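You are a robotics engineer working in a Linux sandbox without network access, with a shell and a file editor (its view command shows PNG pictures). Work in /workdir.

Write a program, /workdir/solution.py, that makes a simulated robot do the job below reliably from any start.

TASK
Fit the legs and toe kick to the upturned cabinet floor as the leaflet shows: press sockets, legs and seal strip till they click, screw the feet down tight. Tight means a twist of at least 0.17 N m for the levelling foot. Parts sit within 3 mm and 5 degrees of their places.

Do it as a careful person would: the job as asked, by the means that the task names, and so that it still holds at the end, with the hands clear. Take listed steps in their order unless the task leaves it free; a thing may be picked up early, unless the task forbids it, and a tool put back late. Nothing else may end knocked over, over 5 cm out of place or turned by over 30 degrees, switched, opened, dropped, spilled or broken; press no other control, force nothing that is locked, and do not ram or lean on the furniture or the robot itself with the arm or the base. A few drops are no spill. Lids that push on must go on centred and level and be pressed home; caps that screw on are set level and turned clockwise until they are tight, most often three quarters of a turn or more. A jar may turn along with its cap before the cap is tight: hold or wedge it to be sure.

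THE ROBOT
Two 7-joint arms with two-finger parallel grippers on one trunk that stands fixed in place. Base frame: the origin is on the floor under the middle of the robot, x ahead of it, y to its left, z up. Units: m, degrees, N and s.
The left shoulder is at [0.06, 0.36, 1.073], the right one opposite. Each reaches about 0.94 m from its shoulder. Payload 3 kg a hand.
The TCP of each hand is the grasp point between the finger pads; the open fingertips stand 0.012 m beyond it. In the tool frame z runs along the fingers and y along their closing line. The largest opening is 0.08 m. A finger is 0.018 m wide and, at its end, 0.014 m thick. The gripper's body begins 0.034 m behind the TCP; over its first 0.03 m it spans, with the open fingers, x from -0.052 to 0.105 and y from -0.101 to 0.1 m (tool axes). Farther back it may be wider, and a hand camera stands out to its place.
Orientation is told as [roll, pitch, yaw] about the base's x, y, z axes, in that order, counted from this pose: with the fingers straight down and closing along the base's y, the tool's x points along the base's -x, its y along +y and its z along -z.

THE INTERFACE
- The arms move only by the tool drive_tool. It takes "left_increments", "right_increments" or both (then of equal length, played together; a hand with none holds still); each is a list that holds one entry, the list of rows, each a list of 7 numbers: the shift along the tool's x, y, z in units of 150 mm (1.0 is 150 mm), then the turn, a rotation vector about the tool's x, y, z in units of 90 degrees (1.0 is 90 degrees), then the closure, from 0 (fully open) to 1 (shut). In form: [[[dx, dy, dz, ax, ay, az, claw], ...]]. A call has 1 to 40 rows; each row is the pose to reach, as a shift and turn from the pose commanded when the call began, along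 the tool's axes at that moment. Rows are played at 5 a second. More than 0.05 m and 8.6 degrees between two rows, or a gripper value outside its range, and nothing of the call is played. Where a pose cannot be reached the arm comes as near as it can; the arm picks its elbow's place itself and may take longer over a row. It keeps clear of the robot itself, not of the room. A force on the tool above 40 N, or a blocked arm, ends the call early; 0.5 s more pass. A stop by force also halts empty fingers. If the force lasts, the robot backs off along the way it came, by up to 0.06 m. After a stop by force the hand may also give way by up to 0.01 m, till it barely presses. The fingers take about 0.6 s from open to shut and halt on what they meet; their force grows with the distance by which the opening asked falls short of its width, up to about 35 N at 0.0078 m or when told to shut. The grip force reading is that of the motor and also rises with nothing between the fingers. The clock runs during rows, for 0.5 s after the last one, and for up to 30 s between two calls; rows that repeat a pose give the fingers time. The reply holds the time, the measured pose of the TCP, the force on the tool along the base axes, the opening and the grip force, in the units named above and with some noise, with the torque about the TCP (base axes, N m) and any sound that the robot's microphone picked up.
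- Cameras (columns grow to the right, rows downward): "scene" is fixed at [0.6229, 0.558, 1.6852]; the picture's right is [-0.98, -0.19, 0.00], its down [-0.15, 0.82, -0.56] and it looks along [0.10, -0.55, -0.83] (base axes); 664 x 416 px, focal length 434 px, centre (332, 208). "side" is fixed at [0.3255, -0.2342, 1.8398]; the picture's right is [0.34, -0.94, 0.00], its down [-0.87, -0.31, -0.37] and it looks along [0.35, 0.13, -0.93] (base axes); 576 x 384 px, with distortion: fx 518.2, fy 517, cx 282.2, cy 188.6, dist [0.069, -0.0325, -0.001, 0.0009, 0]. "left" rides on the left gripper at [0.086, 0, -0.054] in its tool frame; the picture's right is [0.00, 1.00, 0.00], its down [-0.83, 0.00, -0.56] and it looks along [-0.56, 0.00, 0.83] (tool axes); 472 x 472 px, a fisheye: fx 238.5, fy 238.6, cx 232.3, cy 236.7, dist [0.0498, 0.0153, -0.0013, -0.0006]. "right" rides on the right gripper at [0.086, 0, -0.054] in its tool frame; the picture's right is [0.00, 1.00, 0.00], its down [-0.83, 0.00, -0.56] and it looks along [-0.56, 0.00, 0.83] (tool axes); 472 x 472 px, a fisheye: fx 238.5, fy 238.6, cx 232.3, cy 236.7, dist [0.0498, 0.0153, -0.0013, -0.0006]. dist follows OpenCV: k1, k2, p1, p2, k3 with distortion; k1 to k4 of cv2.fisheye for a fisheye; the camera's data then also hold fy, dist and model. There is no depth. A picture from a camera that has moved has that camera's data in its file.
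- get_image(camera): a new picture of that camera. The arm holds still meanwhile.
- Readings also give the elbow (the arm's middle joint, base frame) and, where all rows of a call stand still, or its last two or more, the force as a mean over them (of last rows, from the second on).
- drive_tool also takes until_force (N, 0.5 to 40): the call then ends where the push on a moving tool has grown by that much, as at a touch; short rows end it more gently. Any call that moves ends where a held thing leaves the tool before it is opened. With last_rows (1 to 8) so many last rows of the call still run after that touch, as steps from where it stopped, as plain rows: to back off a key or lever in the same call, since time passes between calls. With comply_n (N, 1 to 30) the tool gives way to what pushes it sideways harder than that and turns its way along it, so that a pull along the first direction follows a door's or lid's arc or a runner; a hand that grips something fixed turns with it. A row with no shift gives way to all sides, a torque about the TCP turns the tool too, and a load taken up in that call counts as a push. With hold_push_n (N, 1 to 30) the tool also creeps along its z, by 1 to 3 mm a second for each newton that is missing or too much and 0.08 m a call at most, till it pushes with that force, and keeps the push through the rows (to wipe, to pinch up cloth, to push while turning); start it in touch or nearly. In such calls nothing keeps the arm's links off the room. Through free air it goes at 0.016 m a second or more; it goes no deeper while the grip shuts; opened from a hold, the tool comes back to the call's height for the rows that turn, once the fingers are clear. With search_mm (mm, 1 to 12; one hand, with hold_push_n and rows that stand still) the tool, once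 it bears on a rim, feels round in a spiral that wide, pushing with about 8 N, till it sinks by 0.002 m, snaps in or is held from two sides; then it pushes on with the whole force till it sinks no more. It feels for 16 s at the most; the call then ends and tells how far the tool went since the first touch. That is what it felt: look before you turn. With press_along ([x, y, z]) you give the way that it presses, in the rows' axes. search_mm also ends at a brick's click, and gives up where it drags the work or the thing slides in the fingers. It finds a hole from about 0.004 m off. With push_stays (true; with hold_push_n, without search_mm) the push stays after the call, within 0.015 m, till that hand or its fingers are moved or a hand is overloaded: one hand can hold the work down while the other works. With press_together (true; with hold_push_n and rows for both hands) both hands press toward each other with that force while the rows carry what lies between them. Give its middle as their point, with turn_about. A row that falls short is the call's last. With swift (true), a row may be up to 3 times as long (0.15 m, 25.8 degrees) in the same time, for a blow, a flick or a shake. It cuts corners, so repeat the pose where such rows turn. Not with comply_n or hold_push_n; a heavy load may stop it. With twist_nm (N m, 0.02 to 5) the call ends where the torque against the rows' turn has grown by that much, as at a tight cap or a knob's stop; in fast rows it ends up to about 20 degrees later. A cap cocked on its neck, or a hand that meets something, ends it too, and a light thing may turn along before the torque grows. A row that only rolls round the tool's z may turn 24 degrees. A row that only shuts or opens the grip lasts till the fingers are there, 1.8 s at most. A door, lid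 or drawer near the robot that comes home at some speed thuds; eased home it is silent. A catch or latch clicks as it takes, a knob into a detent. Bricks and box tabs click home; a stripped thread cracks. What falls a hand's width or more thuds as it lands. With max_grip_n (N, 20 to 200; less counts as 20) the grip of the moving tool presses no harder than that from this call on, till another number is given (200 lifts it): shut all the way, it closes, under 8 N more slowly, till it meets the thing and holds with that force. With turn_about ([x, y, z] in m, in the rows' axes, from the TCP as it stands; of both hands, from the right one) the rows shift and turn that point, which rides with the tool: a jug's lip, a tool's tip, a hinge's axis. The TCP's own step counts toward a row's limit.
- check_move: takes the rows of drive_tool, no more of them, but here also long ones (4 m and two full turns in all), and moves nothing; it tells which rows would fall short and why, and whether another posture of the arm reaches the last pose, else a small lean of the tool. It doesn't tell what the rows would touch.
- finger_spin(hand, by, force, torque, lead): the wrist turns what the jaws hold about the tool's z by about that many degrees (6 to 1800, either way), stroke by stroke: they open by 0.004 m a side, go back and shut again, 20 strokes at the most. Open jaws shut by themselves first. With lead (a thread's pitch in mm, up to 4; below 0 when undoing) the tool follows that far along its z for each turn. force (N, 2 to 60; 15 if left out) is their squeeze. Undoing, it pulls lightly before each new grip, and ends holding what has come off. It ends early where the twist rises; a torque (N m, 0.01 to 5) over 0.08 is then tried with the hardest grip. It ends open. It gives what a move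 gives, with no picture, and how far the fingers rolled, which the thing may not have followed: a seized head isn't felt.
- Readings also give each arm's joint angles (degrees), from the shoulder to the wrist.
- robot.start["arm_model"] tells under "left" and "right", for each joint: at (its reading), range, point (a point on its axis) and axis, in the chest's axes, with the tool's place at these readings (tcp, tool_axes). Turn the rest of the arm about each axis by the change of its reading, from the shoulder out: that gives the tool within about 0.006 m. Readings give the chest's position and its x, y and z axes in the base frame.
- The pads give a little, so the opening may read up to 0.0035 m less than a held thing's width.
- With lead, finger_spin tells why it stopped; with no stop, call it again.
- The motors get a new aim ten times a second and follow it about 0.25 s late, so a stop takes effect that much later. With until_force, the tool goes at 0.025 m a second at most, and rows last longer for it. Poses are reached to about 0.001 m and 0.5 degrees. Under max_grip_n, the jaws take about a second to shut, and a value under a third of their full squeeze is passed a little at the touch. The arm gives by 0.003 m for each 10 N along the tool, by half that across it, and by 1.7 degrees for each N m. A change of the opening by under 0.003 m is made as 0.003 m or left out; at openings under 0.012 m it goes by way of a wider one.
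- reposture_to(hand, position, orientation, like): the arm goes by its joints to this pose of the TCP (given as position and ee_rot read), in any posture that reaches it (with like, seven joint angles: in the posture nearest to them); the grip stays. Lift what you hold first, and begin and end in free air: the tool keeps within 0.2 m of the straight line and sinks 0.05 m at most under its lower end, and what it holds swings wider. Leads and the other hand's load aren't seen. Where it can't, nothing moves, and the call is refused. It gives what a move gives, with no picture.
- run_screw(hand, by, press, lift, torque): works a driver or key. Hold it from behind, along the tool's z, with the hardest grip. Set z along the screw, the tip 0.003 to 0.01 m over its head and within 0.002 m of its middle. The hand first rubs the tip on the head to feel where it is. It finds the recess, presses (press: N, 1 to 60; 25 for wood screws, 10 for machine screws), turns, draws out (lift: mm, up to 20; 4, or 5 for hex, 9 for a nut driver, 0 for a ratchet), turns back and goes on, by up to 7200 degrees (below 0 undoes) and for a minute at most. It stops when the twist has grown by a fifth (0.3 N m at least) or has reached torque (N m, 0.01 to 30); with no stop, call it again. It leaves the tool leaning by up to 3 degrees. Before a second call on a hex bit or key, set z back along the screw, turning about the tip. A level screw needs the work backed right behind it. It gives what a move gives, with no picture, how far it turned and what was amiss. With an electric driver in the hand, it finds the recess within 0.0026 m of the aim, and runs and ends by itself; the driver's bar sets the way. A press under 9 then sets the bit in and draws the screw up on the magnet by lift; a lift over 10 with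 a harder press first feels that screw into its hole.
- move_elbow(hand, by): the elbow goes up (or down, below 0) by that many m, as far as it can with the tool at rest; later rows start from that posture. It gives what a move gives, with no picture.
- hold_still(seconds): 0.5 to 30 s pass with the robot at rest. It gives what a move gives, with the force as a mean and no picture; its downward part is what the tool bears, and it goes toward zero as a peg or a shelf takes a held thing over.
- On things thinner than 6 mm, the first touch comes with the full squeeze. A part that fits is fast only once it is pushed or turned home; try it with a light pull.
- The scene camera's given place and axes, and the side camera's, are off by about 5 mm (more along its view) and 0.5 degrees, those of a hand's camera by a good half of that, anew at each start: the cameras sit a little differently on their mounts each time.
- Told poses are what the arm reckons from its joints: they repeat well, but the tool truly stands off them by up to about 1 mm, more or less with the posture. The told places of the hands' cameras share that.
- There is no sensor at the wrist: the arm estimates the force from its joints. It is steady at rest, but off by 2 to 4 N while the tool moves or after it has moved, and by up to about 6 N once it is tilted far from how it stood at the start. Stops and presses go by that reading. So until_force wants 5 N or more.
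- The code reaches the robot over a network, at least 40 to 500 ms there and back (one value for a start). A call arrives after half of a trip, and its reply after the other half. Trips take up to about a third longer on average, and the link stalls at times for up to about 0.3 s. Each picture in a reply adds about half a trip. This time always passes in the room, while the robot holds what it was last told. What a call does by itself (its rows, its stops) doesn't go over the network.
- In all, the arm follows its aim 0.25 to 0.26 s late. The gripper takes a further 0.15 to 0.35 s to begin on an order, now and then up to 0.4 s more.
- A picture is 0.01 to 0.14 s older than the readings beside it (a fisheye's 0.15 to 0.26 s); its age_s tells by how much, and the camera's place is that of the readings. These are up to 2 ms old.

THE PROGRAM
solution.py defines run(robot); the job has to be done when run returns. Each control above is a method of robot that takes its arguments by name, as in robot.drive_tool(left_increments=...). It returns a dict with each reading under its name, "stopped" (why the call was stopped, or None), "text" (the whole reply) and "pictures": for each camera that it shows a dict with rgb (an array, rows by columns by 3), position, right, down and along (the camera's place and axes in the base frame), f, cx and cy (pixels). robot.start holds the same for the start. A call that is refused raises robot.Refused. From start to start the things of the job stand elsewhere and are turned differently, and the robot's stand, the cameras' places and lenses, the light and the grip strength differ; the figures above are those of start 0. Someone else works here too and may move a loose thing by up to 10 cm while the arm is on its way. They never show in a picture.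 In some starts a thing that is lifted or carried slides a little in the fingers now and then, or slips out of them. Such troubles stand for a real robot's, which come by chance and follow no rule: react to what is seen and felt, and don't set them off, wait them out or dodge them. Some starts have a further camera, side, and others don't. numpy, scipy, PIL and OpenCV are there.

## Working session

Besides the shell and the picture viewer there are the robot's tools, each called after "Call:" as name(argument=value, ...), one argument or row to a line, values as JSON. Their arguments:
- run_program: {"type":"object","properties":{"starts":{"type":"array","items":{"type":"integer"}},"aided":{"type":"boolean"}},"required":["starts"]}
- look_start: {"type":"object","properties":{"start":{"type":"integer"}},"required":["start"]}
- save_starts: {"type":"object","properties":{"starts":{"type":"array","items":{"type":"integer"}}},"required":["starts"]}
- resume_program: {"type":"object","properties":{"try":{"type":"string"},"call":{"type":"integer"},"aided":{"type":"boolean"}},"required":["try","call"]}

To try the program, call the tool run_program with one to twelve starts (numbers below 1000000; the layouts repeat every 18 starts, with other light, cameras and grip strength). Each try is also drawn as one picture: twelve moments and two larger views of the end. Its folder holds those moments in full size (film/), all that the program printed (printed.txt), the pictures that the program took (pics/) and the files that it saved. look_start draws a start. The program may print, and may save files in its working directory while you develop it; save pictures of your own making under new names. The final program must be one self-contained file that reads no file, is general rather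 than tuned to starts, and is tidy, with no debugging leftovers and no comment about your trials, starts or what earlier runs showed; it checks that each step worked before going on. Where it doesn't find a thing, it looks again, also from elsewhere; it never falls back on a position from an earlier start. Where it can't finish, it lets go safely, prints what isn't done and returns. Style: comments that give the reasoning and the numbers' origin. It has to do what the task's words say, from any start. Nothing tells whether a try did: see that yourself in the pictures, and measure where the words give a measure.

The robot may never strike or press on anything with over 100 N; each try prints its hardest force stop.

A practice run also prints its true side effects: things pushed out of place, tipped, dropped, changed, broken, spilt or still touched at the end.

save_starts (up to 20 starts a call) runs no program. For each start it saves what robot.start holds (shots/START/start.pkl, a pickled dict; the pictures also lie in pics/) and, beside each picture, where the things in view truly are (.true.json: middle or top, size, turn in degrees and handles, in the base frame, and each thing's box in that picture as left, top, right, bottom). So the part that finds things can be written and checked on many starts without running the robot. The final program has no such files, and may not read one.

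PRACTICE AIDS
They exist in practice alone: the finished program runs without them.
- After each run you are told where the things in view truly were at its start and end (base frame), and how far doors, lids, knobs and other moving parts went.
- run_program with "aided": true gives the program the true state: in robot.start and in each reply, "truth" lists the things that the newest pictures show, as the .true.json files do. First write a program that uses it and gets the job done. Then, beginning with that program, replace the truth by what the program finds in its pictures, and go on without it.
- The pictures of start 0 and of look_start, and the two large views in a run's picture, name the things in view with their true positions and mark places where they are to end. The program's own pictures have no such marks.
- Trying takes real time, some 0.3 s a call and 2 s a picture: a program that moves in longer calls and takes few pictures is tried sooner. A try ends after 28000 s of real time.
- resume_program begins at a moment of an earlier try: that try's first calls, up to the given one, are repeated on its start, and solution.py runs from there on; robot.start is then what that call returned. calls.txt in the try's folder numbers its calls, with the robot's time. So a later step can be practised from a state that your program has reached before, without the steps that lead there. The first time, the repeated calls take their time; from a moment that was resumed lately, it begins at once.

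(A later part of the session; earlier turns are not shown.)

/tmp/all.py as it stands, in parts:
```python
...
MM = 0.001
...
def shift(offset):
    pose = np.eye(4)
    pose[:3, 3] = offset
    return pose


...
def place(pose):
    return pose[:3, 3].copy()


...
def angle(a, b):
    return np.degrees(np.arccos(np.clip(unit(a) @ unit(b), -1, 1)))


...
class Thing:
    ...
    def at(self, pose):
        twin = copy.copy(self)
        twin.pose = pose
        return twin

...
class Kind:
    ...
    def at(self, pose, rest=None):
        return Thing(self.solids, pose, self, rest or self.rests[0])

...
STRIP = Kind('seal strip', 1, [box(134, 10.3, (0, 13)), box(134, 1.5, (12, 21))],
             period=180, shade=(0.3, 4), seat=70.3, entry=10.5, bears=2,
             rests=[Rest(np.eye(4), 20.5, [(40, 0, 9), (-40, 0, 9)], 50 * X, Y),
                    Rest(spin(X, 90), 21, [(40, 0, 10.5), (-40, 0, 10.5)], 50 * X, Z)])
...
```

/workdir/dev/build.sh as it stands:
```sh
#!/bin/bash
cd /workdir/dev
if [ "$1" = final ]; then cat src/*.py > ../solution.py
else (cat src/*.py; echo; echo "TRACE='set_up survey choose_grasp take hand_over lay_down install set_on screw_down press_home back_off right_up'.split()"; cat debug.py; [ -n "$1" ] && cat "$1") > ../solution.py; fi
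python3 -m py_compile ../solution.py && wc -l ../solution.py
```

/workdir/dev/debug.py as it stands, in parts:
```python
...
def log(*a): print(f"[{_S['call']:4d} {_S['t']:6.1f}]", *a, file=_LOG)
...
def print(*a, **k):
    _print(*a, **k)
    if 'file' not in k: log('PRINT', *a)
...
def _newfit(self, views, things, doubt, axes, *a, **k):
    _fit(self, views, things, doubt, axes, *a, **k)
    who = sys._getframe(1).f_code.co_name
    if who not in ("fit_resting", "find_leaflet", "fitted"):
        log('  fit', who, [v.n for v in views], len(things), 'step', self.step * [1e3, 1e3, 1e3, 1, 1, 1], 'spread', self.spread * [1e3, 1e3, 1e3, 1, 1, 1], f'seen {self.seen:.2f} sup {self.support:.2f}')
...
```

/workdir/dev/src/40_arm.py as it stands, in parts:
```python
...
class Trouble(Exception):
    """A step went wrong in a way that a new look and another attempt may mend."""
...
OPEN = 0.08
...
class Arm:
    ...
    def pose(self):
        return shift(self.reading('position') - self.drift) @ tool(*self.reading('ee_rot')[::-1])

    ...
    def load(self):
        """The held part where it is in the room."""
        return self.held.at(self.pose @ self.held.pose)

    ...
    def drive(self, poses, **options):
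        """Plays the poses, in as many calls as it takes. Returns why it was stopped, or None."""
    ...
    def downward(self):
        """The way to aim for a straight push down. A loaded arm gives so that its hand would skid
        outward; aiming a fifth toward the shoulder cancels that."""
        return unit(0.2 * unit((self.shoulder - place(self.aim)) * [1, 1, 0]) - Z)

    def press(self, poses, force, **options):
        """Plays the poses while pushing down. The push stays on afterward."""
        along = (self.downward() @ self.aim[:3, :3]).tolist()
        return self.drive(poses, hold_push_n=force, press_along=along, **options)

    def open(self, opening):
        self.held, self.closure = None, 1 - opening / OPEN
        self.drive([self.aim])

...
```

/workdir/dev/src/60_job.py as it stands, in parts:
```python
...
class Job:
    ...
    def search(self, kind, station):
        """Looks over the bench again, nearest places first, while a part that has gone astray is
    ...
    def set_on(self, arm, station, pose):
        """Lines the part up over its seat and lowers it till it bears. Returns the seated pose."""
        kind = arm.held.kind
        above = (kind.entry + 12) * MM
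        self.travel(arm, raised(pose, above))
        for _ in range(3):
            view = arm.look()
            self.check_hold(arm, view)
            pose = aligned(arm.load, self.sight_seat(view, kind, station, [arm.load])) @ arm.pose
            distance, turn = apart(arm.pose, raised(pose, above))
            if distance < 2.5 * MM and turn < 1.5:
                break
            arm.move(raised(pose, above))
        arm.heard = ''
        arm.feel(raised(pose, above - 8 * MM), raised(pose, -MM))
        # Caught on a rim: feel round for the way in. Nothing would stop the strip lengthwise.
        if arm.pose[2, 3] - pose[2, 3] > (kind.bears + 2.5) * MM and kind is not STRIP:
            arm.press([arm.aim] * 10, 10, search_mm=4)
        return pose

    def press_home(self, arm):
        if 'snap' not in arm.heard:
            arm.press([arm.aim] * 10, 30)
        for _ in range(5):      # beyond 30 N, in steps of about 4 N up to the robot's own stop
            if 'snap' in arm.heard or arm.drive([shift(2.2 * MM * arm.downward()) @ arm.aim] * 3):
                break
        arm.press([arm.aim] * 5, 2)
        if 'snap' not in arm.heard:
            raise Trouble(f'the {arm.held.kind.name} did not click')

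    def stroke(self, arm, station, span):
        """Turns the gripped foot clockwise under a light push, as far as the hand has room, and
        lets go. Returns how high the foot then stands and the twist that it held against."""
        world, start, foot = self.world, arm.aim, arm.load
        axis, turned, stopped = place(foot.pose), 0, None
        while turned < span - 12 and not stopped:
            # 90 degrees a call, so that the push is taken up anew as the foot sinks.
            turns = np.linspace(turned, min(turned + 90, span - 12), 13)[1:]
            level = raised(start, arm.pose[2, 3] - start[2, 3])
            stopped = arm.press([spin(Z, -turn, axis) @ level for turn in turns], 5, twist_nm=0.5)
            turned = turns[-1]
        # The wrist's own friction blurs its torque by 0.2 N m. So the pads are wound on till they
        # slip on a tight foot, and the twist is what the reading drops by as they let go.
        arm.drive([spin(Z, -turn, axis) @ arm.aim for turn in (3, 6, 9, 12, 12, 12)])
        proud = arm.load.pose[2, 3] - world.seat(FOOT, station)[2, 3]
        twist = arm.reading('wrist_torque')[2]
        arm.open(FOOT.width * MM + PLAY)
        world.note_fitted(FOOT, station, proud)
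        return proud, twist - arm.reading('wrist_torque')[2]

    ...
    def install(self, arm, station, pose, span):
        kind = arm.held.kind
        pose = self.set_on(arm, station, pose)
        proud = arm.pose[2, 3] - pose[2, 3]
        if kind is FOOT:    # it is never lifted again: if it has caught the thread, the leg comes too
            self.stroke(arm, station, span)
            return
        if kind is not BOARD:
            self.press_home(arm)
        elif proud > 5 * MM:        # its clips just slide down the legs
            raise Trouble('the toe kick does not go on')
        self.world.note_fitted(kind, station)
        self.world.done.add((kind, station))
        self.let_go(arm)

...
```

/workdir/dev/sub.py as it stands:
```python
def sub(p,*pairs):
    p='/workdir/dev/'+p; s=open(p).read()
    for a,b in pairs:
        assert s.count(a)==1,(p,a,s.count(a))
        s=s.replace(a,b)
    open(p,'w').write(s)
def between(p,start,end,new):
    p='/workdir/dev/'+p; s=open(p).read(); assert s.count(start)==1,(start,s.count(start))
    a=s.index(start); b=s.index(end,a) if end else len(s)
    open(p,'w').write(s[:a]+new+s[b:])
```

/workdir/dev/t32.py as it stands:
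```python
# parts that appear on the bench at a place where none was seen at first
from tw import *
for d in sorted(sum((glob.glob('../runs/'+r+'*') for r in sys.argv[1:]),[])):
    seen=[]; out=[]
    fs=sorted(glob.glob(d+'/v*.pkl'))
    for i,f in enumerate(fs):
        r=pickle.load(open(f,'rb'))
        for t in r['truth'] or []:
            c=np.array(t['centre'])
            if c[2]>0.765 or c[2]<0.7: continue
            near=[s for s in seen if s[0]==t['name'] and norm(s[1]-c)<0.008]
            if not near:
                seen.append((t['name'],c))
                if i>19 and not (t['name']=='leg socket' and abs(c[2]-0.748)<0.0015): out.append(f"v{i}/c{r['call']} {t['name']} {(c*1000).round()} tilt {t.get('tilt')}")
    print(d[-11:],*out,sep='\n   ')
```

```bash
cd /workdir/dev; ./B 028_start9 640 | cut -c1-150
```

```text
[ 642 1202.7] stroke 255 proud 1.1 twist 0.45
[ 643 1204.3] < choose_grasp Grasp(right seal strip@[ 707. -469.7 730.8] [ 747.01 -469.2 734.3 ] lean [0. 0.] yaw 0.8 cost 11) 0.3s 
[ 647 1209.4] fit <genexpr> [68] 1 step [ 0.09 0.32 0. 0. 0. -0.14] spread [0.92 0.16 0. 0. 0. 0.12] seen 0.88 sup 0.99
[ 647 1209.4] fit <genexpr> [68] 1 step [ 0.08 0.29 0. 0. 0. -0.12] spread [0.94 0.16 0. 0. 0. 0.12] seen 0.88 sup 0.99
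[ 647 1209.4] fit <genexpr> [68] 1 step [ 0.09 0.32 0. 0. 0. -0.14] spread [0.92 0.16 0. 0. 0. 0.12] seen 0.88 sup 0.99
[ 647 1209.4] fit <genexpr> [68] 1 step [ 0.08 0.29 0. 0. 0. -0.12] spread [0.94 0.16 0. 0. 0. 0.12] seen 0.88 sup 0.99
[ 652 1216.8] look 69 right HELD r seal strip err(tool) [-0.5 0.3 1.1] tilt 0 vs 0 yaw 0
[ 652 1216.8] hold 69 seal strip moved [-0. 0.3 -0.7] 0.0 sup 1.00
[ 657 1224.4] look 70 right HELD r seal strip err(tool) [-0.6 -0.5 3.9] tilt 3 vs 0 yaw -0
[ 657 1224.4] hold 70 seal strip moved [ 2.8 -0.1 4. ] 2.0 sup 0.82
[ 659 1226.1] look 71 right HELD r seal strip err(tool) [-3.1 -0.1 0.6] tilt 1 vs 0 yaw -0
[ 659 1226.1] hold 71 seal strip moved [-0.1 0. -0.5] 1.5 sup 0.97
[ 661 1227.8] look 72 right HELD r seal strip err(tool) [-2.9 0.4 1.4] tilt 0 vs 0 yaw 0
[ 661 1227.8] hold 72 seal strip moved [ 0. -0. -0.2] 0.1 sup 0.94
[ 662 1231.5] < set_on [604.33 -41.66 822.17] lean [-3.57 0.01] yaw 89.8 1.8s z 823.2
[ 666 1238.1] PRINT Trouble: the seal strip did not click.
[ 669 1241.3] look 73 right HELD r seal strip err(tool) [-3.1 0.3 1.3] tilt 1 vs 0 yaw 0
[ 669 1241.3] hold 73 seal strip moved [ 0. -0.1 -0.6] 0.1 sup 0.92
[ 670 1245.0] < set_on [604.29 -41.95 821.79] lean [-3.51 0.02] yaw 89.7 0.4s z 823.2
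[ 675 1252.7] PRINT Trouble: the seal strip did not click.
[ 676 1253.9] > lay_down right None
[ 676 1253.9] < choose_grasp Grasp(right seal strip@[ 657.1 -335.1 730.8] [ 691.74 -315.1 734.3 ] lean [0. 0.] yaw 30.0 cost 11) 0.0s 
[ 682 1266.2] < choose_grasp Grasp(right seal strip@[ 657.1 -335.1 730.8] [ 691.74 -315.1 734.3 ] lean [0. 0.] yaw 30.0 cost 11) 0.1s 
[ 684 1268.0] fit <genexpr> [74] 1 step [ 1.72 1.7 0. 0. 0. -0. ] spread [0.63 0.37 0. 0. 0. 0.08] seen 0.89 sup 1.00
[ 684 1268.0] fit <genexpr> [74] 1 step [ 1.73 1.71 0. 0. 0. -0. ] spread [0.72 0.42 0. 0. 0. 0.08] seen 0.89 sup 1.00
[ 684 1268.0] fit <genexpr> [74] 1 step [ 1.72 1.7 0. 0. 0. -0. ] spread [0.63 0.37 0. 0. 0. 0.08] seen 0.89 sup 1.00
[ 684 1268.0] fit <genexpr> [74] 1 step [ 1.73 1.71 0. 0. 0. -0. ] spread [0.72 0.42 0. 0. 0. 0.08] seen 0.89 sup 1.00
[ 689 1275.5] look 75 right HELD r seal strip err(tool) [-0.8 -0.1 0.3] tilt 1 vs 0 yaw 0
[ 689 1275.5] hold 75 seal strip moved [ 0. 0.1 -1.3] 0.1 sup 1.00
[ 690 1277.2] PRINT Trouble: the seal strip slipped out of the right hand.
[ 699 1287.9] fit <genexpr> [76] 1 step [1.03 0.37 0. 0. 0. 0.11] spread [0.59 0.37 0. 0. 0. 0.14] seen 1.00 sup 1.00
[ 699 1287.9] fit <genexpr> [76] 1 step [1.03 0.37 0. 0. 0. 0.11] spread [0.59 0.37 0. 0. 0. 0.13] seen 1.00 sup 1.00
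[ 699 1287.9] fit <genexpr> [77] 1 step [-5.51 0.36 0. 0. 0. -2.91] spread [0.73 0.47 0. 0. 0. 0.24] seen 0.66 sup 0.51
[ 699 1287.9] fit <genexpr> [77] 1 step [-0.4 -1.67 0. 0. 0. 0.41] spread [1.01 0.78 0. 0. 0. 0.35] seen 0.69 sup 0.34
[ 699 1287.9] fit <genexpr> [78] 1 step [ 1.3 0.63 0. 0. 0. -0.06] spread [0.68 0.43 0. 0. 0. 0.17] seen 1.00 sup 0.94
[ 699 1287.9] fit <genexpr> [78] 1 step [ 1.27 0.61 0. 0. 0. -0.07] spread [0.71 0.44 0. 0. 0. 0.17] seen 1.00 sup 0.94
[ 699 1287.9] fit <genexpr> [76] 1 step [1.66 0.33 0. 0. 0. 0.09] spread [0.64 0.39 0. 0. 0. 0.11] seen 1.00 sup 0.97
[ 699 1287.9] fit <genexpr> [76] 1 step [1.66 0.34 0. 0. 0. 0.08] spread [0.64 0.39 0. 0. 0. 0.11] seen 1.00 sup 0.97
[ 699 1287.9] fit <genexpr> [77] 1 step [-1.92 0.44 0. 0. 0. -1.31] spread [0.99 0.66 0. 0. 0. 0.31] seen 0.66 sup 0.49
[ 699 1287.9] fit <genexpr> [77] 1 step [-0.32 -1.65 0. 0. 0. 0.08] spread [1.11 0.68 0. 0. 0. 0.26] seen 0.67 sup 0.48
[ 699 1287.9] fit <genexpr> [78] 1 step [ 4.38 0.31 0. 0. 0. -0.06] spread [0.8 0.5 0. 0. 0. 0.17] seen 1.00 sup 0.94
[ 699 1287.9] fit <genexpr> [78] 1 step [ 0.87 -1.71 0. 0. 0. -0.07] spread [1.11 0.68 0. 0. 0. 0.16] seen 1.00 sup 0.88
[ 699 1287.9] fit <genexpr> [76] 1 step [ 0.09 0.06 0. 0. 0. -0.01] spread [0.62 0.38 0. 0. 0. 0.13] seen 1.00 sup 0.99
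[ 699 1287.9] fit <genexpr> [76] 1 step [-0.01 -0. 0. 0. 0. -0. ] spread [0.61 0.38 0. 0. 0. 0.13] seen 1.00 sup 0.99
[ 699 1287.9] fit <genexpr> [77] 1 step [-0.66 1.78 0. 0. 0. -1.05] spread [0.87 0.57 0. 0. 0. 0.29] seen 0.66 sup 0.54
[ 699 1287.9] fit <genexpr> [77] 1 step [ 0.28 -0.1 0. 0. 0. -0.03] spread [0.73 0.47 0. 0. 0. 0.24] seen 0.66 sup 0.52
[ 699 1287.9] fit <genexpr> [78] 1 step [ 0.27 0.26 0. 0. 0. -0.17] spread [0.66 0.42 0. 0. 0. 0.16] seen 1.00 sup 0.95
[ 699 1287.9] fit <genexpr> [78] 1 step [ 0.28 0.27 0. 0. 0. -0.18] spread [0.68 0.42 0. 0. 0. 0.17] seen 1.00 sup 0.95
[ 699 1287.9] fit <genexpr> [76] 1 step [-0.36 0.05 0. 0. 0. 0.03] spread [0.62 0.39 0. 0. 0. 0.13] seen 1.00 sup 0.99
[ 699 1287.9] fit <genexpr> [76] 1 step [-0.48 0. 0. 0. 0. 0.01] spread [0.58 0.37 0. 0. 0. 0.13] seen 1.00 sup 0.99
[ 699 1287.9] fit <genexpr> [77] 1 step [-1.06 1.75 0. 0. 0. -1. ] spread [0.81 0.55 0. 0. 0. 0.29] seen 0.66 sup 0.53
[ 699 1287.9] fit <genexpr> [77] 1 step [-0.25 -0.16 0. 0. 0. -0. ] spread [0.77 0.5 0. 0. 0. 0.24] seen 0.66 sup 0.51
[ 699 1287.9] fit <genexpr> [78] 1 step [-0.19 0.28 0. 0. 0. -0.15] spread [0.67 0.42 0. 0. 0. 0.17] seen 1.00 sup 0.94
[ 699 1287.9] fit <genexpr> [78] 1 step [-0.24 0.24 0. 0. 0. -0.15] spread [0.68 0.43 0. 0. 0. 0.17] seen 1.00 sup 0.94
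[ 699 1287.9] fit <genexpr> [76] 1 step [-0.25 -0.25 0. 0. 0. 0.18] spread [0.59 0.37 0. 0. 0. 0.13] seen 1.00 sup 0.99
[ 699 1287.9] fit <genexpr> [76] 1 step [-0.2 -0.21 0. 0. 0. 0.18] spread [0.62 0.39 0. 0. 0. 0.14] seen 1.00 sup 0.99
[ 699 1287.9] fit <genexpr> [77] 1 step [-0.9 1.51 0. 0. 0. -0.85] spread [0.85 0.56 0. 0. 0. 0.28] seen 0.66 sup 0.54
[ 699 1287.9] fit <genexpr> [77] 1 step [ 0.08 -0.32 0. 0. 0. 0.15] spread [0.78 0.5 0. 0. 0. 0.24] seen 0.66 sup 0.51
[ 699 1287.9] fit <genexpr> [78] 1 step [0.05 0.02 0. 0. 0. 0. ] spread [0.7 0.43 0. 0. 0. 0.17] seen 1.00 sup 0.95
[ 699 1287.9] fit <genexpr> [78] 1 step [ 0.03 -0.01 0. 0. 0. 0. ] spread [0.69 0.43 0. 0. 0. 0.17] seen 1.00 sup 0.94
[ 699 1287.9] fit <genexpr> [76] 1 step [-0.03 -0.02 0. 0. 0. -0.01] spread [0.65 0.4 0. 0. 0. 0.11] seen 1.00 sup 0.97
[ 699 1287.9] fit <genexpr> [76] 1 step [-0.04 -0.03 0. 0. 0. -0. ] spread [0.67 0.41 0. 0. 0. 0.11] seen 1.00 sup 0.97
[ 699 1287.9] fit <genexpr> [77] 1 step [-2.6 -0.63 0. 0. 0. 0. ] spread [0.86 0.54 0. 0. 0. 0.24] seen 0.65 sup 0.50
[ 699 1287.9] fit <genexpr> [77] 1 step [-0.88 0.36 0. 0. 0. 0.03] spread [1.09 0.67 0. 0. 0. 0.23] seen 0.66 sup 0.55
[ 699 1287.9] fit <genexpr> [78] 1 step [-2.02 1.77 0. 0. 0. -0.08] spread [0.76 0.49 0. 0. 0. 0.22] seen 1.00 sup 0.54
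[ 699 1287.9] fit <genexpr> [78] 1 step [-2.12 1.73 0. 0. 0. -0.07] spread [0.79 0.51 0. 0. 0. 0.22] seen 1.00 sup 0.54
[ 699 1287.9] fit <genexpr> [76] 1 step [-0.18 0.31 0. 0. 0. 0.01] spread [0.76 0.46 0. 0. 0. 0.11] seen 1.00 sup 0.98
[ 699 1287.9] fit <genexpr> [76] 1 step [-0.17 0.31 0. 0. 0. 0.01] spread [0.7 0.43 0. 0. 0. 0.11] seen 1.00 sup 0.98
[ 699 1287.9] fit <genexpr> [77] 1 step [-2.85 1.07 0. 0. 0. -1.12] spread [1.07 0.7 0. 0. 0. 0.3 ] seen 0.65 sup 0.53
[ 699 1287.9] fit <genexpr> [77] 1 step [-1.62 -0.61 0. 0. 0. 0.01] spread [1.06 0.64 0. 0. 0. 0.25] seen 0.66 sup 0.49
[ 699 1287.9] fit <genexpr> [78] 1 step [-0.41 0.61 0. 0. 0. -0.08] spread [0.8 0.48 0. 0. 0. 0.18] seen 1.00 sup 0.90
[ 699 1287.9] fit <genexpr> [78] 1 step [-0.37 0.64 0. 0. 0. -0.07] spread [0.87 0.52 0. 0. 0. 0.18] seen 1.00 sup 0.91
[ 699 1287.9] fit <genexpr> [76] 1 step [ 0.09 -0.11 0. 0. 0. 1.4 ] spread [0.65 0.4 0. 0. 0. 0.11] seen 1.00 sup 0.97
[ 699 1287.9] fit <genexpr> [76] 1 step [ 0.08 -0.13 0. 0. 0. 1.39] spread [0.65 0.4 0. 0. 0. 0.11] seen 1.00 sup 0.97
[ 699 1287.9] fit <genexpr> [77] 1 step [-0.11 -0.05 0. 0. 0. 0. ] spread [0.94 0.63 0. 0. 0. 0.31] seen 0.66 sup 0.49
[ 699 1287.9] fit <genexpr> [77] 1 step [-0.11 -0.02 0. 0. 0. -0.02] spread [0.94 0.63 0. 0. 0. 0.31] seen 0.66 sup 0.51
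[ 699 1287.9] fit <genexpr> [78] 1 step [ 0.38 -1.57 0. 0. 0. -0.66] spread [1.07 0.7 0. 0. 0. 0.26] seen 1.00 sup 0.51
[ 699 1287.9] fit <genexpr> [78] 1 step [ 0.75 -0.92 0. 0. 0. -0.73] spread [1.32 0.75 0. 0. 0. 0.27] seen 1.00 sup 0.48
[ 699 1287.9] fit <genexpr> [76] 1 step [-0.12 0.18 0. 0. 0. 1.41] spread [0.76 0.46 0. 0. 0. 0.11] seen 1.00 sup 0.97
[ 699 1287.9] fit <genexpr> [76] 1 step [-0.14 0.17 0. 0. 0. 1.4 ] spread [0.72 0.43 0. 0. 0. 0.11] seen 1.00 sup 0.98
[ 699 1287.9] fit <genexpr> [77] 1 step [-2.67 0.88 0. 0. 0. 0.3 ] spread [1.23 0.79 0. 0. 0. 0.3 ] seen 0.65 sup 0.51
[ 699 1287.9] fit <genexpr> [77] 1 step [-1.99 -0.99 0. 0. 0. 1.4 ] spread [1.16 0.7 0. 0. 0. 0.25] seen 0.65 sup 0.51
[ 699 1287.9] fit <genexpr> [78] 1 step [-0.31 0.49 0. 0. 0. 1.3 ] spread [0.81 0.49 0. 0. 0. 0.18] seen 1.00 sup 0.90
[ 699 1287.9] fit <genexpr> [78] 1 step [-0.37 0.57 0. 0. 0. 1.25] spread [0.89 0.52 0. 0. 0. 0.17] seen 1.00 sup 0.92
[ 699 1287.9] fit <genexpr> [76] 1 step [-2.72 3.52 0. 0. 0. 0.14] spread [0.64 0.39 0. 0. 0. 0.11] seen 1.00 sup 0.97
[ 699 1287.9] fit <genexpr> [76] 1 step [ 1.18 -3.16 0. 0. 0. -0.27] spread [0.69 0.51 0. 0. 0. 0.34] seen 1.00 sup 0.33
[ 699 1287.9] fit <genexpr> [77] 1 step [-2.77 3.4 0. 0. 0. -1.21] spread [0.94 0.62 0. 0. 0. 0.29] seen 0.66 sup 0.45
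[ 699 1287.9] fit <genexpr> [77] 1 step [-0.93 1.72 0. 0. 0. 0.11] spread [0.95 0.59 0. 0. 0. 0.25] seen 0.67 sup 0.48
[ 699 1287.9] fit <genexpr> [78] 1 step [ 0.14 0.06 0. 0. 0. -0.01] spread [0.82 0.5 0. 0. 0. 0.17] seen 1.00 sup 0.92
[ 699 1287.9] fit <genexpr> [78] 1 step [ 0.06 0.02 0. 0. 0. -0.01] spread [0.78 0.48 0. 0. 0. 0.17] seen 1.00 sup 0.92
[ 699 1287.9] fit <genexpr> [76] 1 step [-2.9 3.82 0. 0. 0. 0.15] spread [0.72 0.43 0. 0. 0. 0.11] seen 1.00 sup 0.98
[ 699 1287.9] fit <genexpr> [76] 1 step [ 1.24 -2.84 0. 0. 0. -0.28] spread [0.81 0.55 0. 0. 0. 0.33] seen 1.00 sup 0.32
[ 699 1287.9] fit <genexpr> [77] 1 step [-1.42 -4.01 0. 0. 0. -1.06] spread [1.19 0.79 0. 0. 0. 0.39] seen 0.66 sup 0.45
[ 699 1287.9] fit <genexpr> [77] 1 step [ 2.64 -0.48 0. 0. 0. 0.18] spread [1.16 0.71 0. 0. 0. 0.3 ] seen 0.68 sup 0.43
[ 699 1287.9] fit <genexpr> [78] 1 step [3.1 0.14 0. 0. 0. 0.02] spread [1.36 0.79 0. 0. 0. 0.2 ] seen 1.00 sup 0.54
[ 699 1287.9] fit <genexpr> [78] 1 step [ 1.73 -0.65 0. 0. 0. 0.04] spread [0.99 0.61 0. 0. 0. 0.2 ] seen 1.00 sup 0.56
[ 699 1287.9] found seal strip@[ 661.7 -330.7 730.8] 0.91
[ 699 1287.9] < choose_grasp Grasp(right seal strip@[ 661.7 -330.7 730.8] [ 696.31 -310.61 734.3 ] lean [0. 0.] yaw 30.1 cost 31) 0.0s 
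[ 702 1301.0] fit <genexpr> [79] 1 step [-0.11 -0.01 0. 0. 0. -0.11] spread [0.57 0.34 0. 0. 0. 0.08] seen 0.88 sup 1.00
[ 702 1301.0] fit <genexpr> [79] 1 step [-0.11 -0.01 0. 0. 0. -0.11] spread [0.56 0.34 0. 0. 0. 0.08] seen 0.88 sup 1.00
[ 702 1301.0] fit <genexpr> [79] 1 step [-0.11 -0.01 0. 0. 0. -0.11] spread [0.57 0.34 0. 0. 0. 0.08] seen 0.88 sup 1.00
[ 702 1301.0] fit <genexpr> [79] 1 step [-0.11 -0.01 0. 0. 0. -0.11] spread [0.56 0.34 0. 0. 0. 0.08] seen 0.88 sup 1.00
[ 707 1308.6] look 80 right HELD r seal strip err(tool) [-0. -0.5 0.3] tilt 0 vs 0 yaw 0
[ 707 1308.6] hold 80 seal strip moved [-0. 0.1 -0.5] 0.2 sup 1.00
[ 711 1314.2] look 81 right HELD r seal strip err(tool) [-0.1 -0. 0.7] tilt 0 vs 0 yaw 0
[ 711 1314.2] hold 81 seal strip moved [-0. 0.1 -0.3] 0.1 sup 0.95
[ 712 1318.1] < set_on [604.24 -44.6 821.18] lean [-0.34 0. ] yaw 89.7 0.5s z 823.4
[ 719 1330.5] PRINT All parts are fitted.
[ 719 1330.5] END cpu 151.836046285
```

```bash
cd /workdir/dev; sed -i 's/("fit_resting", "find_leaflet", "fitted")/("fit_resting", "find_leaflet", "fitted", "<genexpr>")/' debug.py; sed -i 's/\\|survey\\|/\\|survey\\|genexpr\\|/' L; sed -i 's/^cat \(.*\)log.txt |/grep -v genexpr \1log.txt |/' C; W=400 ./T 028_start8 "get hold" 6 3 | cut -c1-170;  W=400 ./T 028_start14 "get hold" 6 3 | cut -c1-170; python3 t32.py 028
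```

```text
--- 028_start8 476
[ 470 849.7] . r 1 [ 772.3 -180.7 837.8] [0.0, 0.2, 90.7] F [-0.7, 0.4, 1.9] o 0.0642 0.0 
[ 470 849.7] stroke 255 proud -0.8 twist 0.70
[ 471 851.3] . r 5 [ 771.9 -180.4 897.8] [0.0, 0.2, 90.7] F [0.1, -0.5, 1.4] o 0.0642 0.1 
[ 471 851.3] ADVANCE foot 2
[ 471 851.3] > choose_grasp list function 2
[ 471 851.3] < choose_grasp Grasp(right foot@[ 671. -309.5 736.4] [ 671.05 -309.49 750.15] lean [0. 0.] yaw 75.0 cost 9) 0.3s 
[ 471 851.3] > take Grasp(right foot@[ 671. -309.5 736.4] [ 671.05 -309.49 750.15] lean [0. 0.] yaw 75.0 cost 9)
[ 472 854.0] . r 8 [ 671.1 -309.8 810.8] [0.1, 0.0, 74.9] F [-0.6, -1.0, 2.4] o 0.0642 0.1 
[ 473 854.0] look 59 right 
[ 474 855.3] . r 2 [ 670.3 -310. 794.9] [0.2, 0.0, 74.8] F [1.4, -1.1, 1.9] o 0.0642 0.0 
[ 475 857.7] . r 9 {'until_force': 7} [ 670.4 -310.1 750.3] [0.1, 0.0, 74.8] F [0.3, -1.7, 1.0] o 0.0642 0.0 
[ 476 859.3] . r 2 {'max_grip_n': 200} [ 670.4 -310.2 750.3] [0.1, 0.0, 74.8] F [0.4, -1.8, 1.0] o 0.0 36.6 
[ 476 859.3] PRINT Trouble: the right hand did not get hold of the foot.
[ 476 859.3] > back_off
[ 477 860.5] . r 1 [ 670.4 -310.1 750.3] [0.1, 0.0, 74.8] F [0.4, -1.8, 0.9] o 0.035 0.1 
[ 478 861.6] . r 3 [ 670.8 -310.1 800.7] [0.1, 0.0, 74.8] F [-1.4, -2.3, 0.7] o 0.035 0.0 
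[ 478 861.6] ADVANCE foot 2
[ 478 861.6] > survey right [685.72 -86.74 738.4 ] lean [0. 0.] yaw -180.0 tuple
[ 479 863.5] . r 6 [ 663.3 -353.4 895.1] [2.9, 4.0, 37.4] F [0.3, -1.7, 2.3] o 0.035 0.1 
--- 028_start14 170
[ 164 290.0] . l 6 [664.6 100.9 968.4] [-16.6, -33.9, -62.5] F [0.2, 1.0, 0.3] o 0.0465 0.0 
[ 165 291.8] . l 6 [686.7 -50.4 950.3] [-0.1, -50.1, -89.9] F [-0.3, 0.2, 0.8] o 0.0465 0.1 
[ 166 293.8] . l 3 [688.2 -96.8 912. ] [-0.1, -50.1, -89.9] F [-0.7, 0.4, 1.0] o 0.0465 0.0 
[ 167 293.8] look 34 left HELD r leg err(tool) [ 2.5 -0.3 16.5] tilt 66 vs 40 yaw -7
[ 167 293.8] hold 34 leg moved [1.9 1.1 0.9] 4.7 sup 0.52
[ 168 295.6] . l 2 [ 685.3 -102.3 899.7] [1.5, -54.1, -90.1] F [0.4, -1.4, 1.2] o 0.0465 0.1 
[ 169 297.8] . l 8 {'until_force': 7} [ 685.5 -135.7 876.1] [2.0, -54.5, -90.6] F [-1.0, 0.1, 0.9] o 0.0465 0.1 
[ 170 299.2] . l 2 {'max_grip_n': 200} [ 685.4 -136.7 879.6] [2.2, -54.7, -90.8] F [-1.0, -1.0, 6.5] o 0.0 29.3 
[ 170 299.2] PRINT Trouble: the left hand did not get hold of the leg.
[ 170 299.2] > back_off
[ 171 301.2] . l 1 [ 685.7 -137.1 880.9] [2.2, -54.8, -90.8] F [-0.9, 0.9, 0.9] o 0.035 0.1 
[ 172 302.4] . l 3 [684.1 -94.4 905.4] [2.0, -54.5, -91.0] F [-0.2, 0.4, -0.7] o 0.035 0.1 
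[ 173 303.4] . l 2 [684.3 -95.7 909.3] [2.0, -54.5, -90.5] F [0.5, 0.5, 0.1] o 0.035 0.0 
028_start10
   v25/c113 leg socket [746. 277. 740.] tilt 0
   v44/c259 cabinet leg [650. 166. 736.] tilt 90
   v70/c676 floor seal strip [ 771. -478.  765.] tilt 0
028_start11
   v44/c284 cabinet leg [645. 154. 736.] tilt 90
   v68/c653 floor seal strip [ 744. -463.  765.] tilt 0
028_start12
   v31/c161 leg socket [677. -95. 758.] tilt 0
   v67/c655 floor seal strip [ 686. -468.  765.] tilt 0
028_start13
   v45/c296 cabinet leg [655. 157. 736.] tilt 90
028_start14
   v37/c204 cabinet leg [717. 185. 757.] tilt 0
   v49/c300 cabinet leg [651. 161. 736.] tilt 90
028_start15
   v40/c251 cabinet leg [659. 162. 736.] tilt 90
   v65/c652 floor seal strip [ 739. -484.  765.] tilt 0
028_start16
   v43/c241 cabinet leg [746. 146. 736.] tilt 90
   v52/c309 cabinet leg [652. 173. 736.] tilt 90
   v72/c663 floor seal strip [ 677. -441.  765.] tilt 0
028_start17
   v36/c182 cabinet leg [762. 192. 736.] tilt 90
   v36/c182 cabinet leg [783. 302. 736.] tilt 90
   v36/c182 cabinet leg [849. 329. 736.] tilt 90
   v57/c339 cabinet leg [657. 162. 736.] tilt 90
   v77/c698 floor seal strip [ 810. -493.  765.] tilt 0
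/028_start5
   v28/c129 press-in bumper [928. 403. 735.] tilt 0
   v30/c150 leg socket [ 728. -151.  758.] tilt 0
   v32/c161 leg socket [ 721. -169.  758.] tilt 0
   v51/c331 cabinet leg [707. 109. 736.] tilt 90
   v72/c731 floor seal strip [ 746. -548.  765.] tilt 0
/028_start7
   v65/c635 floor seal strip [ 660. -476.  765.] tilt 0
/028_start8
   v29/c132 catch strike [878. 495. 734.] tilt 0
   v45/c275 cabinet leg [647. 160. 736.] tilt 90
   v60/c481 levelling foot [ 731. -389.  736.] tilt 0
   v70/c634 floor seal strip [ 699. -484.  765.] tilt 0
/028_start9
   v24/c105 leg socket [677. -75. 758.] tilt 0
   v42/c245 cabinet leg [650. 213. 736.] tilt 90
   v69/c652 floor seal strip [ 707. -470.  765.] tilt 0
   v74/c684 floor seal strip [ 659. -333.  730.] tilt 0
   v75/c689 floor seal strip [ 659. -333.  765.] tilt 1
```

```bash
cd /workdir/dev; W=150 ./B 028_start14 150 235; echo; W=150 ./B 028_start17 60 215 | grep -v "hold\|HELD\|set_on"
```

```text
[ 159 278.6] > hand_over right [ 686.94 -160.79 854.52] lean [50. -0.] yaw 90.0 Grasp(left leg@[ 686.9 -144.4 868.2] [ 686.94 -133.84 879.8 ] lean
[ 167 293.8] look 34 left HELD r leg err(tool) [ 2.5 -0.3 16.5] tilt 66 vs 40 yaw -7
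[ 167 293.8] hold 34 leg moved [1.9 1.1 0.9] 4.7 sup 0.52
[ 170 299.2] PRINT Trouble: the left hand did not get hold of the leg.
[ 175 306.0] > hand_over right [ 687.71 -161.71 858.77] lean [42.3 0. ] yaw 89.0 Grasp(left leg@[ 686.9 -144.4 868.2] [ 686.94 -132.4 878.31] le
[ 184 323.3] look 35 left HELD r leg err(tool) [ 1. -1.3 17.5] tilt 78 vs 52 yaw -18
[ 184 323.3] hold 35 leg moved [ 2.3 -1.4 21.9] 12.5 sup 0.88
[ 193 337.1] look 36 left HELD l leg err(tool) [-4.1 -0.3 -0.7] tilt 78 vs 65 yaw -20
[ 193 337.1] hold 36 leg moved [-4.1 -0.2 -1.5] 14.0 sup 0.93
[ 193 337.1] > lay_down left 0
[ 193 337.1] < choose_grasp Grasp(left leg@[716.8 185.2 757.2] [716.61 185.52 772.94] lean [-4.33 -2.5 ] yaw -60.0 cost 16) 0.5s 
[ 202 353.2] < choose_grasp Grasp(left leg@[716.8 185.2 757.2] [716.61 185.52 772.94] lean [-4.33 -2.5 ] yaw -60.0 cost 16) 1.9s 
[ 209 364.4] look 38 left HELD l leg err(tool) [-1.2 -0.4 0.3] tilt 0 vs 0 yaw -5
[ 209 364.4] hold 38 leg moved [-0.3 -0. -0.3] 1.5 sup 0.92
[ 212 368.1] look 39 left HELD l leg err(tool) [-1. 0.1 0.3] tilt 1 vs 0 yaw -5
[ 212 368.1] hold 39 leg moved [-0.1 0. 0.1] 0.2 sup 0.91
[ 213 373.0] < set_on [773.31 10. 798.94] lean [-1.45 -3.2 ] yaw -30.3 0.2s z 800.3
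[ 217 380.1] < choose_grasp Grasp(left leg1@[700.5 305.3 736.3] [689.37 287.52 740.05] lean [0. 0.] yaw 58.1 cost 12) 1.7s 
[ 226 394.9] > hand_over left [687.87 -7.79 856. ] lean [-45. 0.] yaw -90.0 Grasp(right leg@[687.9 -25.3 868.2] [687.87 -36.43 879.34] lean [45. 

[ 70 93.6] found leg1@[739.2 364.3 736.5] 0.99 | leg1@[896.4 262.9 736.5] 0.96 | leg1@[772.1 221. 736.5] 0.96 | leg1@[822.7 326.2 736.5] 0.94 | 
[ 70 93.6] < choose_grasp Grasp(left socket@[596.3 294.6 740.4] [596.06 294.84 754.14] lean [-3.83 -3.22] yaw -50.0 cost 19) 1.5s 
[ 77 134.0] PRINT Trouble: the socket slipped out of the left hand.
[ 87 145.4] found socket@[595.1 291.7 740.4] 0.97
[ 87 145.4] < choose_grasp Grasp(left socket@[611.1 123.2 740.4] [610.98 123.49 754.14] lean [-4.54 -2.09] yaw -65.2 cost 19) 1.5s 
[ 103 182.3] < choose_grasp Grasp(right socket@[673.8 209.2 740.4] [672.85 208.39 754.75] lean [ 13.29 -14.94] yaw 41.7 cost 56) 0.7s 
[ 124 216.0] < choose_grasp Grasp(left socket@[765.5 126.2 740.4] [765.54 126.24 754.15] lean [0. 0.] yaw -83.5 cost 0) 0.6s 
[ 144 251.0] < choose_grasp Grasp(left socket@[595.8 293.2 740.4] [595.72 293.56 754.14] lean [-4.8 -1.4] yaw -73.7 cost 22) 0.3s 
[ 161 277.2] < choose_grasp Grasp(left leg1@[740.1 365.7 736.5] [760.34 360.2 740.25] lean [0. 0.] yaw 164.9 cost 41) 4.5s 
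[ 172 298.0] > hand_over left [686.29 -8.52 854.72] lean [-50. 0.] yaw -90.0 Grasp(right leg@[686.3 -24.9 868.4] [686.29 -35.48 880. ] lean [50. 
[ 174 301.1] PRINT Trouble: the leg slipped out of the left hand.
[ 187 317.5] found leg1@[762.1 190.9 736.5] 0.96 | leg1@[781.4 300.6 736.5] 0.94
[ 187 317.5] < choose_grasp Grasp(left leg1@[824.4 325.8 736.5] [822.3 346.72 740.25] lean [0. 0.] yaw -84.3 cost 40) 4.3s 
[ 190 335.2] PRINT Trouble: the leg is not where it was.
[ 201 348.2] found leg1@[847.8 329.7 736.5] 0.92
[ 201 348.2] < choose_grasp Grasp(left leg1@[781.7 300.8 736.5] [802.44 297.36 740.25] lean [0. 0.] yaw 170.6 cost 53) 6.8s 
[ 210 378.6] > hand_over left [686.29 -6.39 857.77] lean [-40. -0.] yaw -90.0 Grasp(right leg@[686.3 -24.9 868.4] [686.29 -36.49 878.99] lean [40. 
```

```bash
cd /workdir/dev; cat > t33.py <<'E'
# set_on: lateral landing error against the commanded pose; snap forces; searches
import re,glob,sys,numpy as np
np.set_printoptions(precision=1,suppress=True,linewidth=170)
R={}
for d in sorted(sum((glob.glob('../runs/'+r+'*') for r in sys.argv[1:]),[])):
    kind=None; last=None; search=False; prev=None
    for l in open(d+'/log.txt'):
        m=re.search(r'ADVANCE ([a-z ]+?) (\d|None)',l)
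        if m: kind=m.group(1); search=False
        m=re.search(r'     \. (\w) \S+ +(\{.*?\})? ?\[(.*?)\].*? F \[(.*?)\]',l)
        if m:
            p=np.array(m.group(3).split(),float); F=np.array(m.group(4).split(','),float)
            if 'until_force' in (m.group(2) or ''): last=p; before=prev
            if 'search_mm' in l: search=True
            if "'snap" in l: R.setdefault((kind,'snap'),[]).append((F[2] if m.group(2) is None else 0))
            prev=p
        m=re.search(r'< set_on \[(.*?)\].* z (\S+)',l)
        if m:
            c=np.array(m.group(1).split(),float)
            R.setdefault((kind,'land'),[]).append([*(last-c),search,*(before-c)[:2]])
for (k,w),a in R.items():
    a=np.array(a)
    if w=='snap': print(k,'snaps',len(a),'in ramp',a[a>0])
    else:
        e=np.hypot(a[:,0],a[:,1]); print(k,len(a),'mean',a[:,:2].mean(0),'err',np.percentile(e,[50,90,100]),'proud',np.percentile(a[:,2],[0,10,50,90,100]),'searches',int(a[:,3].sum()),'slope',np.polyfit(a[:,4:6].ravel(),a[:,:2].ravel(),1))
E
python3 t33.py 027 028
```

```text
socket 71 mean [ 0.2 -0.1] err [0.7 1.3 2.1] proud [ 0.1  0.6  1.4  7.4 10.2] searches 9 slope [0.4 0.1]
socket snaps 70 in ramp []
leg 64 mean [0.3 0.2] err [0.6 1.  1.6] proud [-0.3  0.7  1.3  2.2 18.6] searches 4 slope [0.2 0.3]
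leg snaps 64 in ramp []
toe kick 16 mean [-0.1 -0.1] err [0.4 0.7 0.8] proud [-1.3 -1.1 -0.2  1.3  3.1] searches 1 slope [ 0.  -0.1]
foot 62 mean [ 0.4 -0. ] err [0.5 1.  1.6] proud [ 8.3  9.1  9.9 11.1 20.3] searches 3 slope [0.1 0.2]
seal strip 19 mean [0.4 0.2] err [0.4 1.  1.7] proud [ 1.   1.1  2.2  4.4 11.5] searches 0 slope [0.2 0.3]
seal strip snaps 15 in ramp []
```

```bash
cd /workdir/dev; python3 - <<'E'
from sub import *
sub('src/60_job.py',("""        # Caught on a rim: feel round for the way in. Nothing would stop the strip lengthwise.
        if arm.pose[2, 3] - pose[2, 3] > (kind.bears + 2.5) * MM and kind is not STRIP:
""","""        if arm.pose[2, 3] - pose[2, 3] > (kind.bears + 2.5) * MM:       # caught on a rim: feel round
"""),("            self.press_home(arm)\n","            self.press_home(arm, pose)\n"))
between('src/60_job.py',"    def press_home","    def stroke",'''    def press_home(self, arm, pose):
        """Presses the part till it clicks. The strip does so only within 2 mm of its place, and
        nothing guides it lengthwise, so it is also tried a little to either side."""
        kind, lengthwise = arm.held.kind, arm.load.pose[:3, 0]
        for offset in (0, 1.5, -1.5, 3, -3, 4.5, -4.5) if kind is STRIP else (0,):
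            if kind is STRIP and 'snap' not in arm.heard:
                slide = (place(pose) - place(arm.pose)) @ lengthwise + offset * MM
                arm.drive([shift(slide * lengthwise + MM * Z) @ arm.pose] * 3)
            if 'snap' not in arm.heard:
                arm.press([arm.aim] * 10, 30)
            for _ in range(5):      # beyond 30 N, in steps of about 4 N up to the robot's own stop
                if 'snap' in arm.heard or arm.drive([shift(2.2 * MM * arm.downward()) @ arm.aim] * 3):
                    break
            arm.press([arm.aim] * 5, 2)
            if 'snap' in arm.heard:
                return
            if arm.pose[2, 3] - pose[2, 3] > (kind.bears + 3) * MM:
                break
        raise Trouble(f'the {kind.name} did not click')

''')
E
cat > drop.py <<'E'


# development only: lets parts fall in mid carry, to exercise the recovery
_D = {'rng': None, 'n': {}}
_RATE = {'socket': 0.02, 'leg': 0.011, 'toe kick': 0.04, 'foot': 0.03, 'seal strip': 0.05}
_drive = Arm.drive
def _newdrive(self, poses, **options):
    if _D['rng'] is None:
        _D['rng'] = np.random.default_rng([SALT, int(abs(self.robot.start['right_position'][0] * 1e4 + self.robot.start['left_position'][1] * 3e4))])
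    both = all(a.held for a in _S['job'].arms)
    if self.held and not options and sys._getframe(1).f_code.co_name == 'move' and not both:
        name = self.held.kind.name
        hits = np.flatnonzero(_D['rng'].random(len(poses)) < _RATE[name])
        if len(hits) and _D['n'].get(name, 0) < 2:
            _D['n'][name] = _D['n'].get(name, 0) + 1
            held, self.held = self.held, None
            _drive(self, poses[:hits[0] + 1])
            log('DROP', name, (held.at(self.pose @ held.pose).centre * 1000).round(), f'tilt {angle((self.pose @ held.pose)[:3,2], Z):.0f}')
            self.closure = 1 - min(self.pinch + 0.012, OPEN) / OPEN; _drive(self, [self.aim] * 3)
            self.closure = 1; _drive(self, [self.aim] * 2)
            self.held = held
            return _drive(self, [self.aim])
    return _drive(self, poses, **options)
Arm.drive = _newdrive
E
(echo "SALT=1"; cat drop.py) > /tmp/x.py; ./build.sh /tmp/x.py
```

```text
1884 ../solution.py
```

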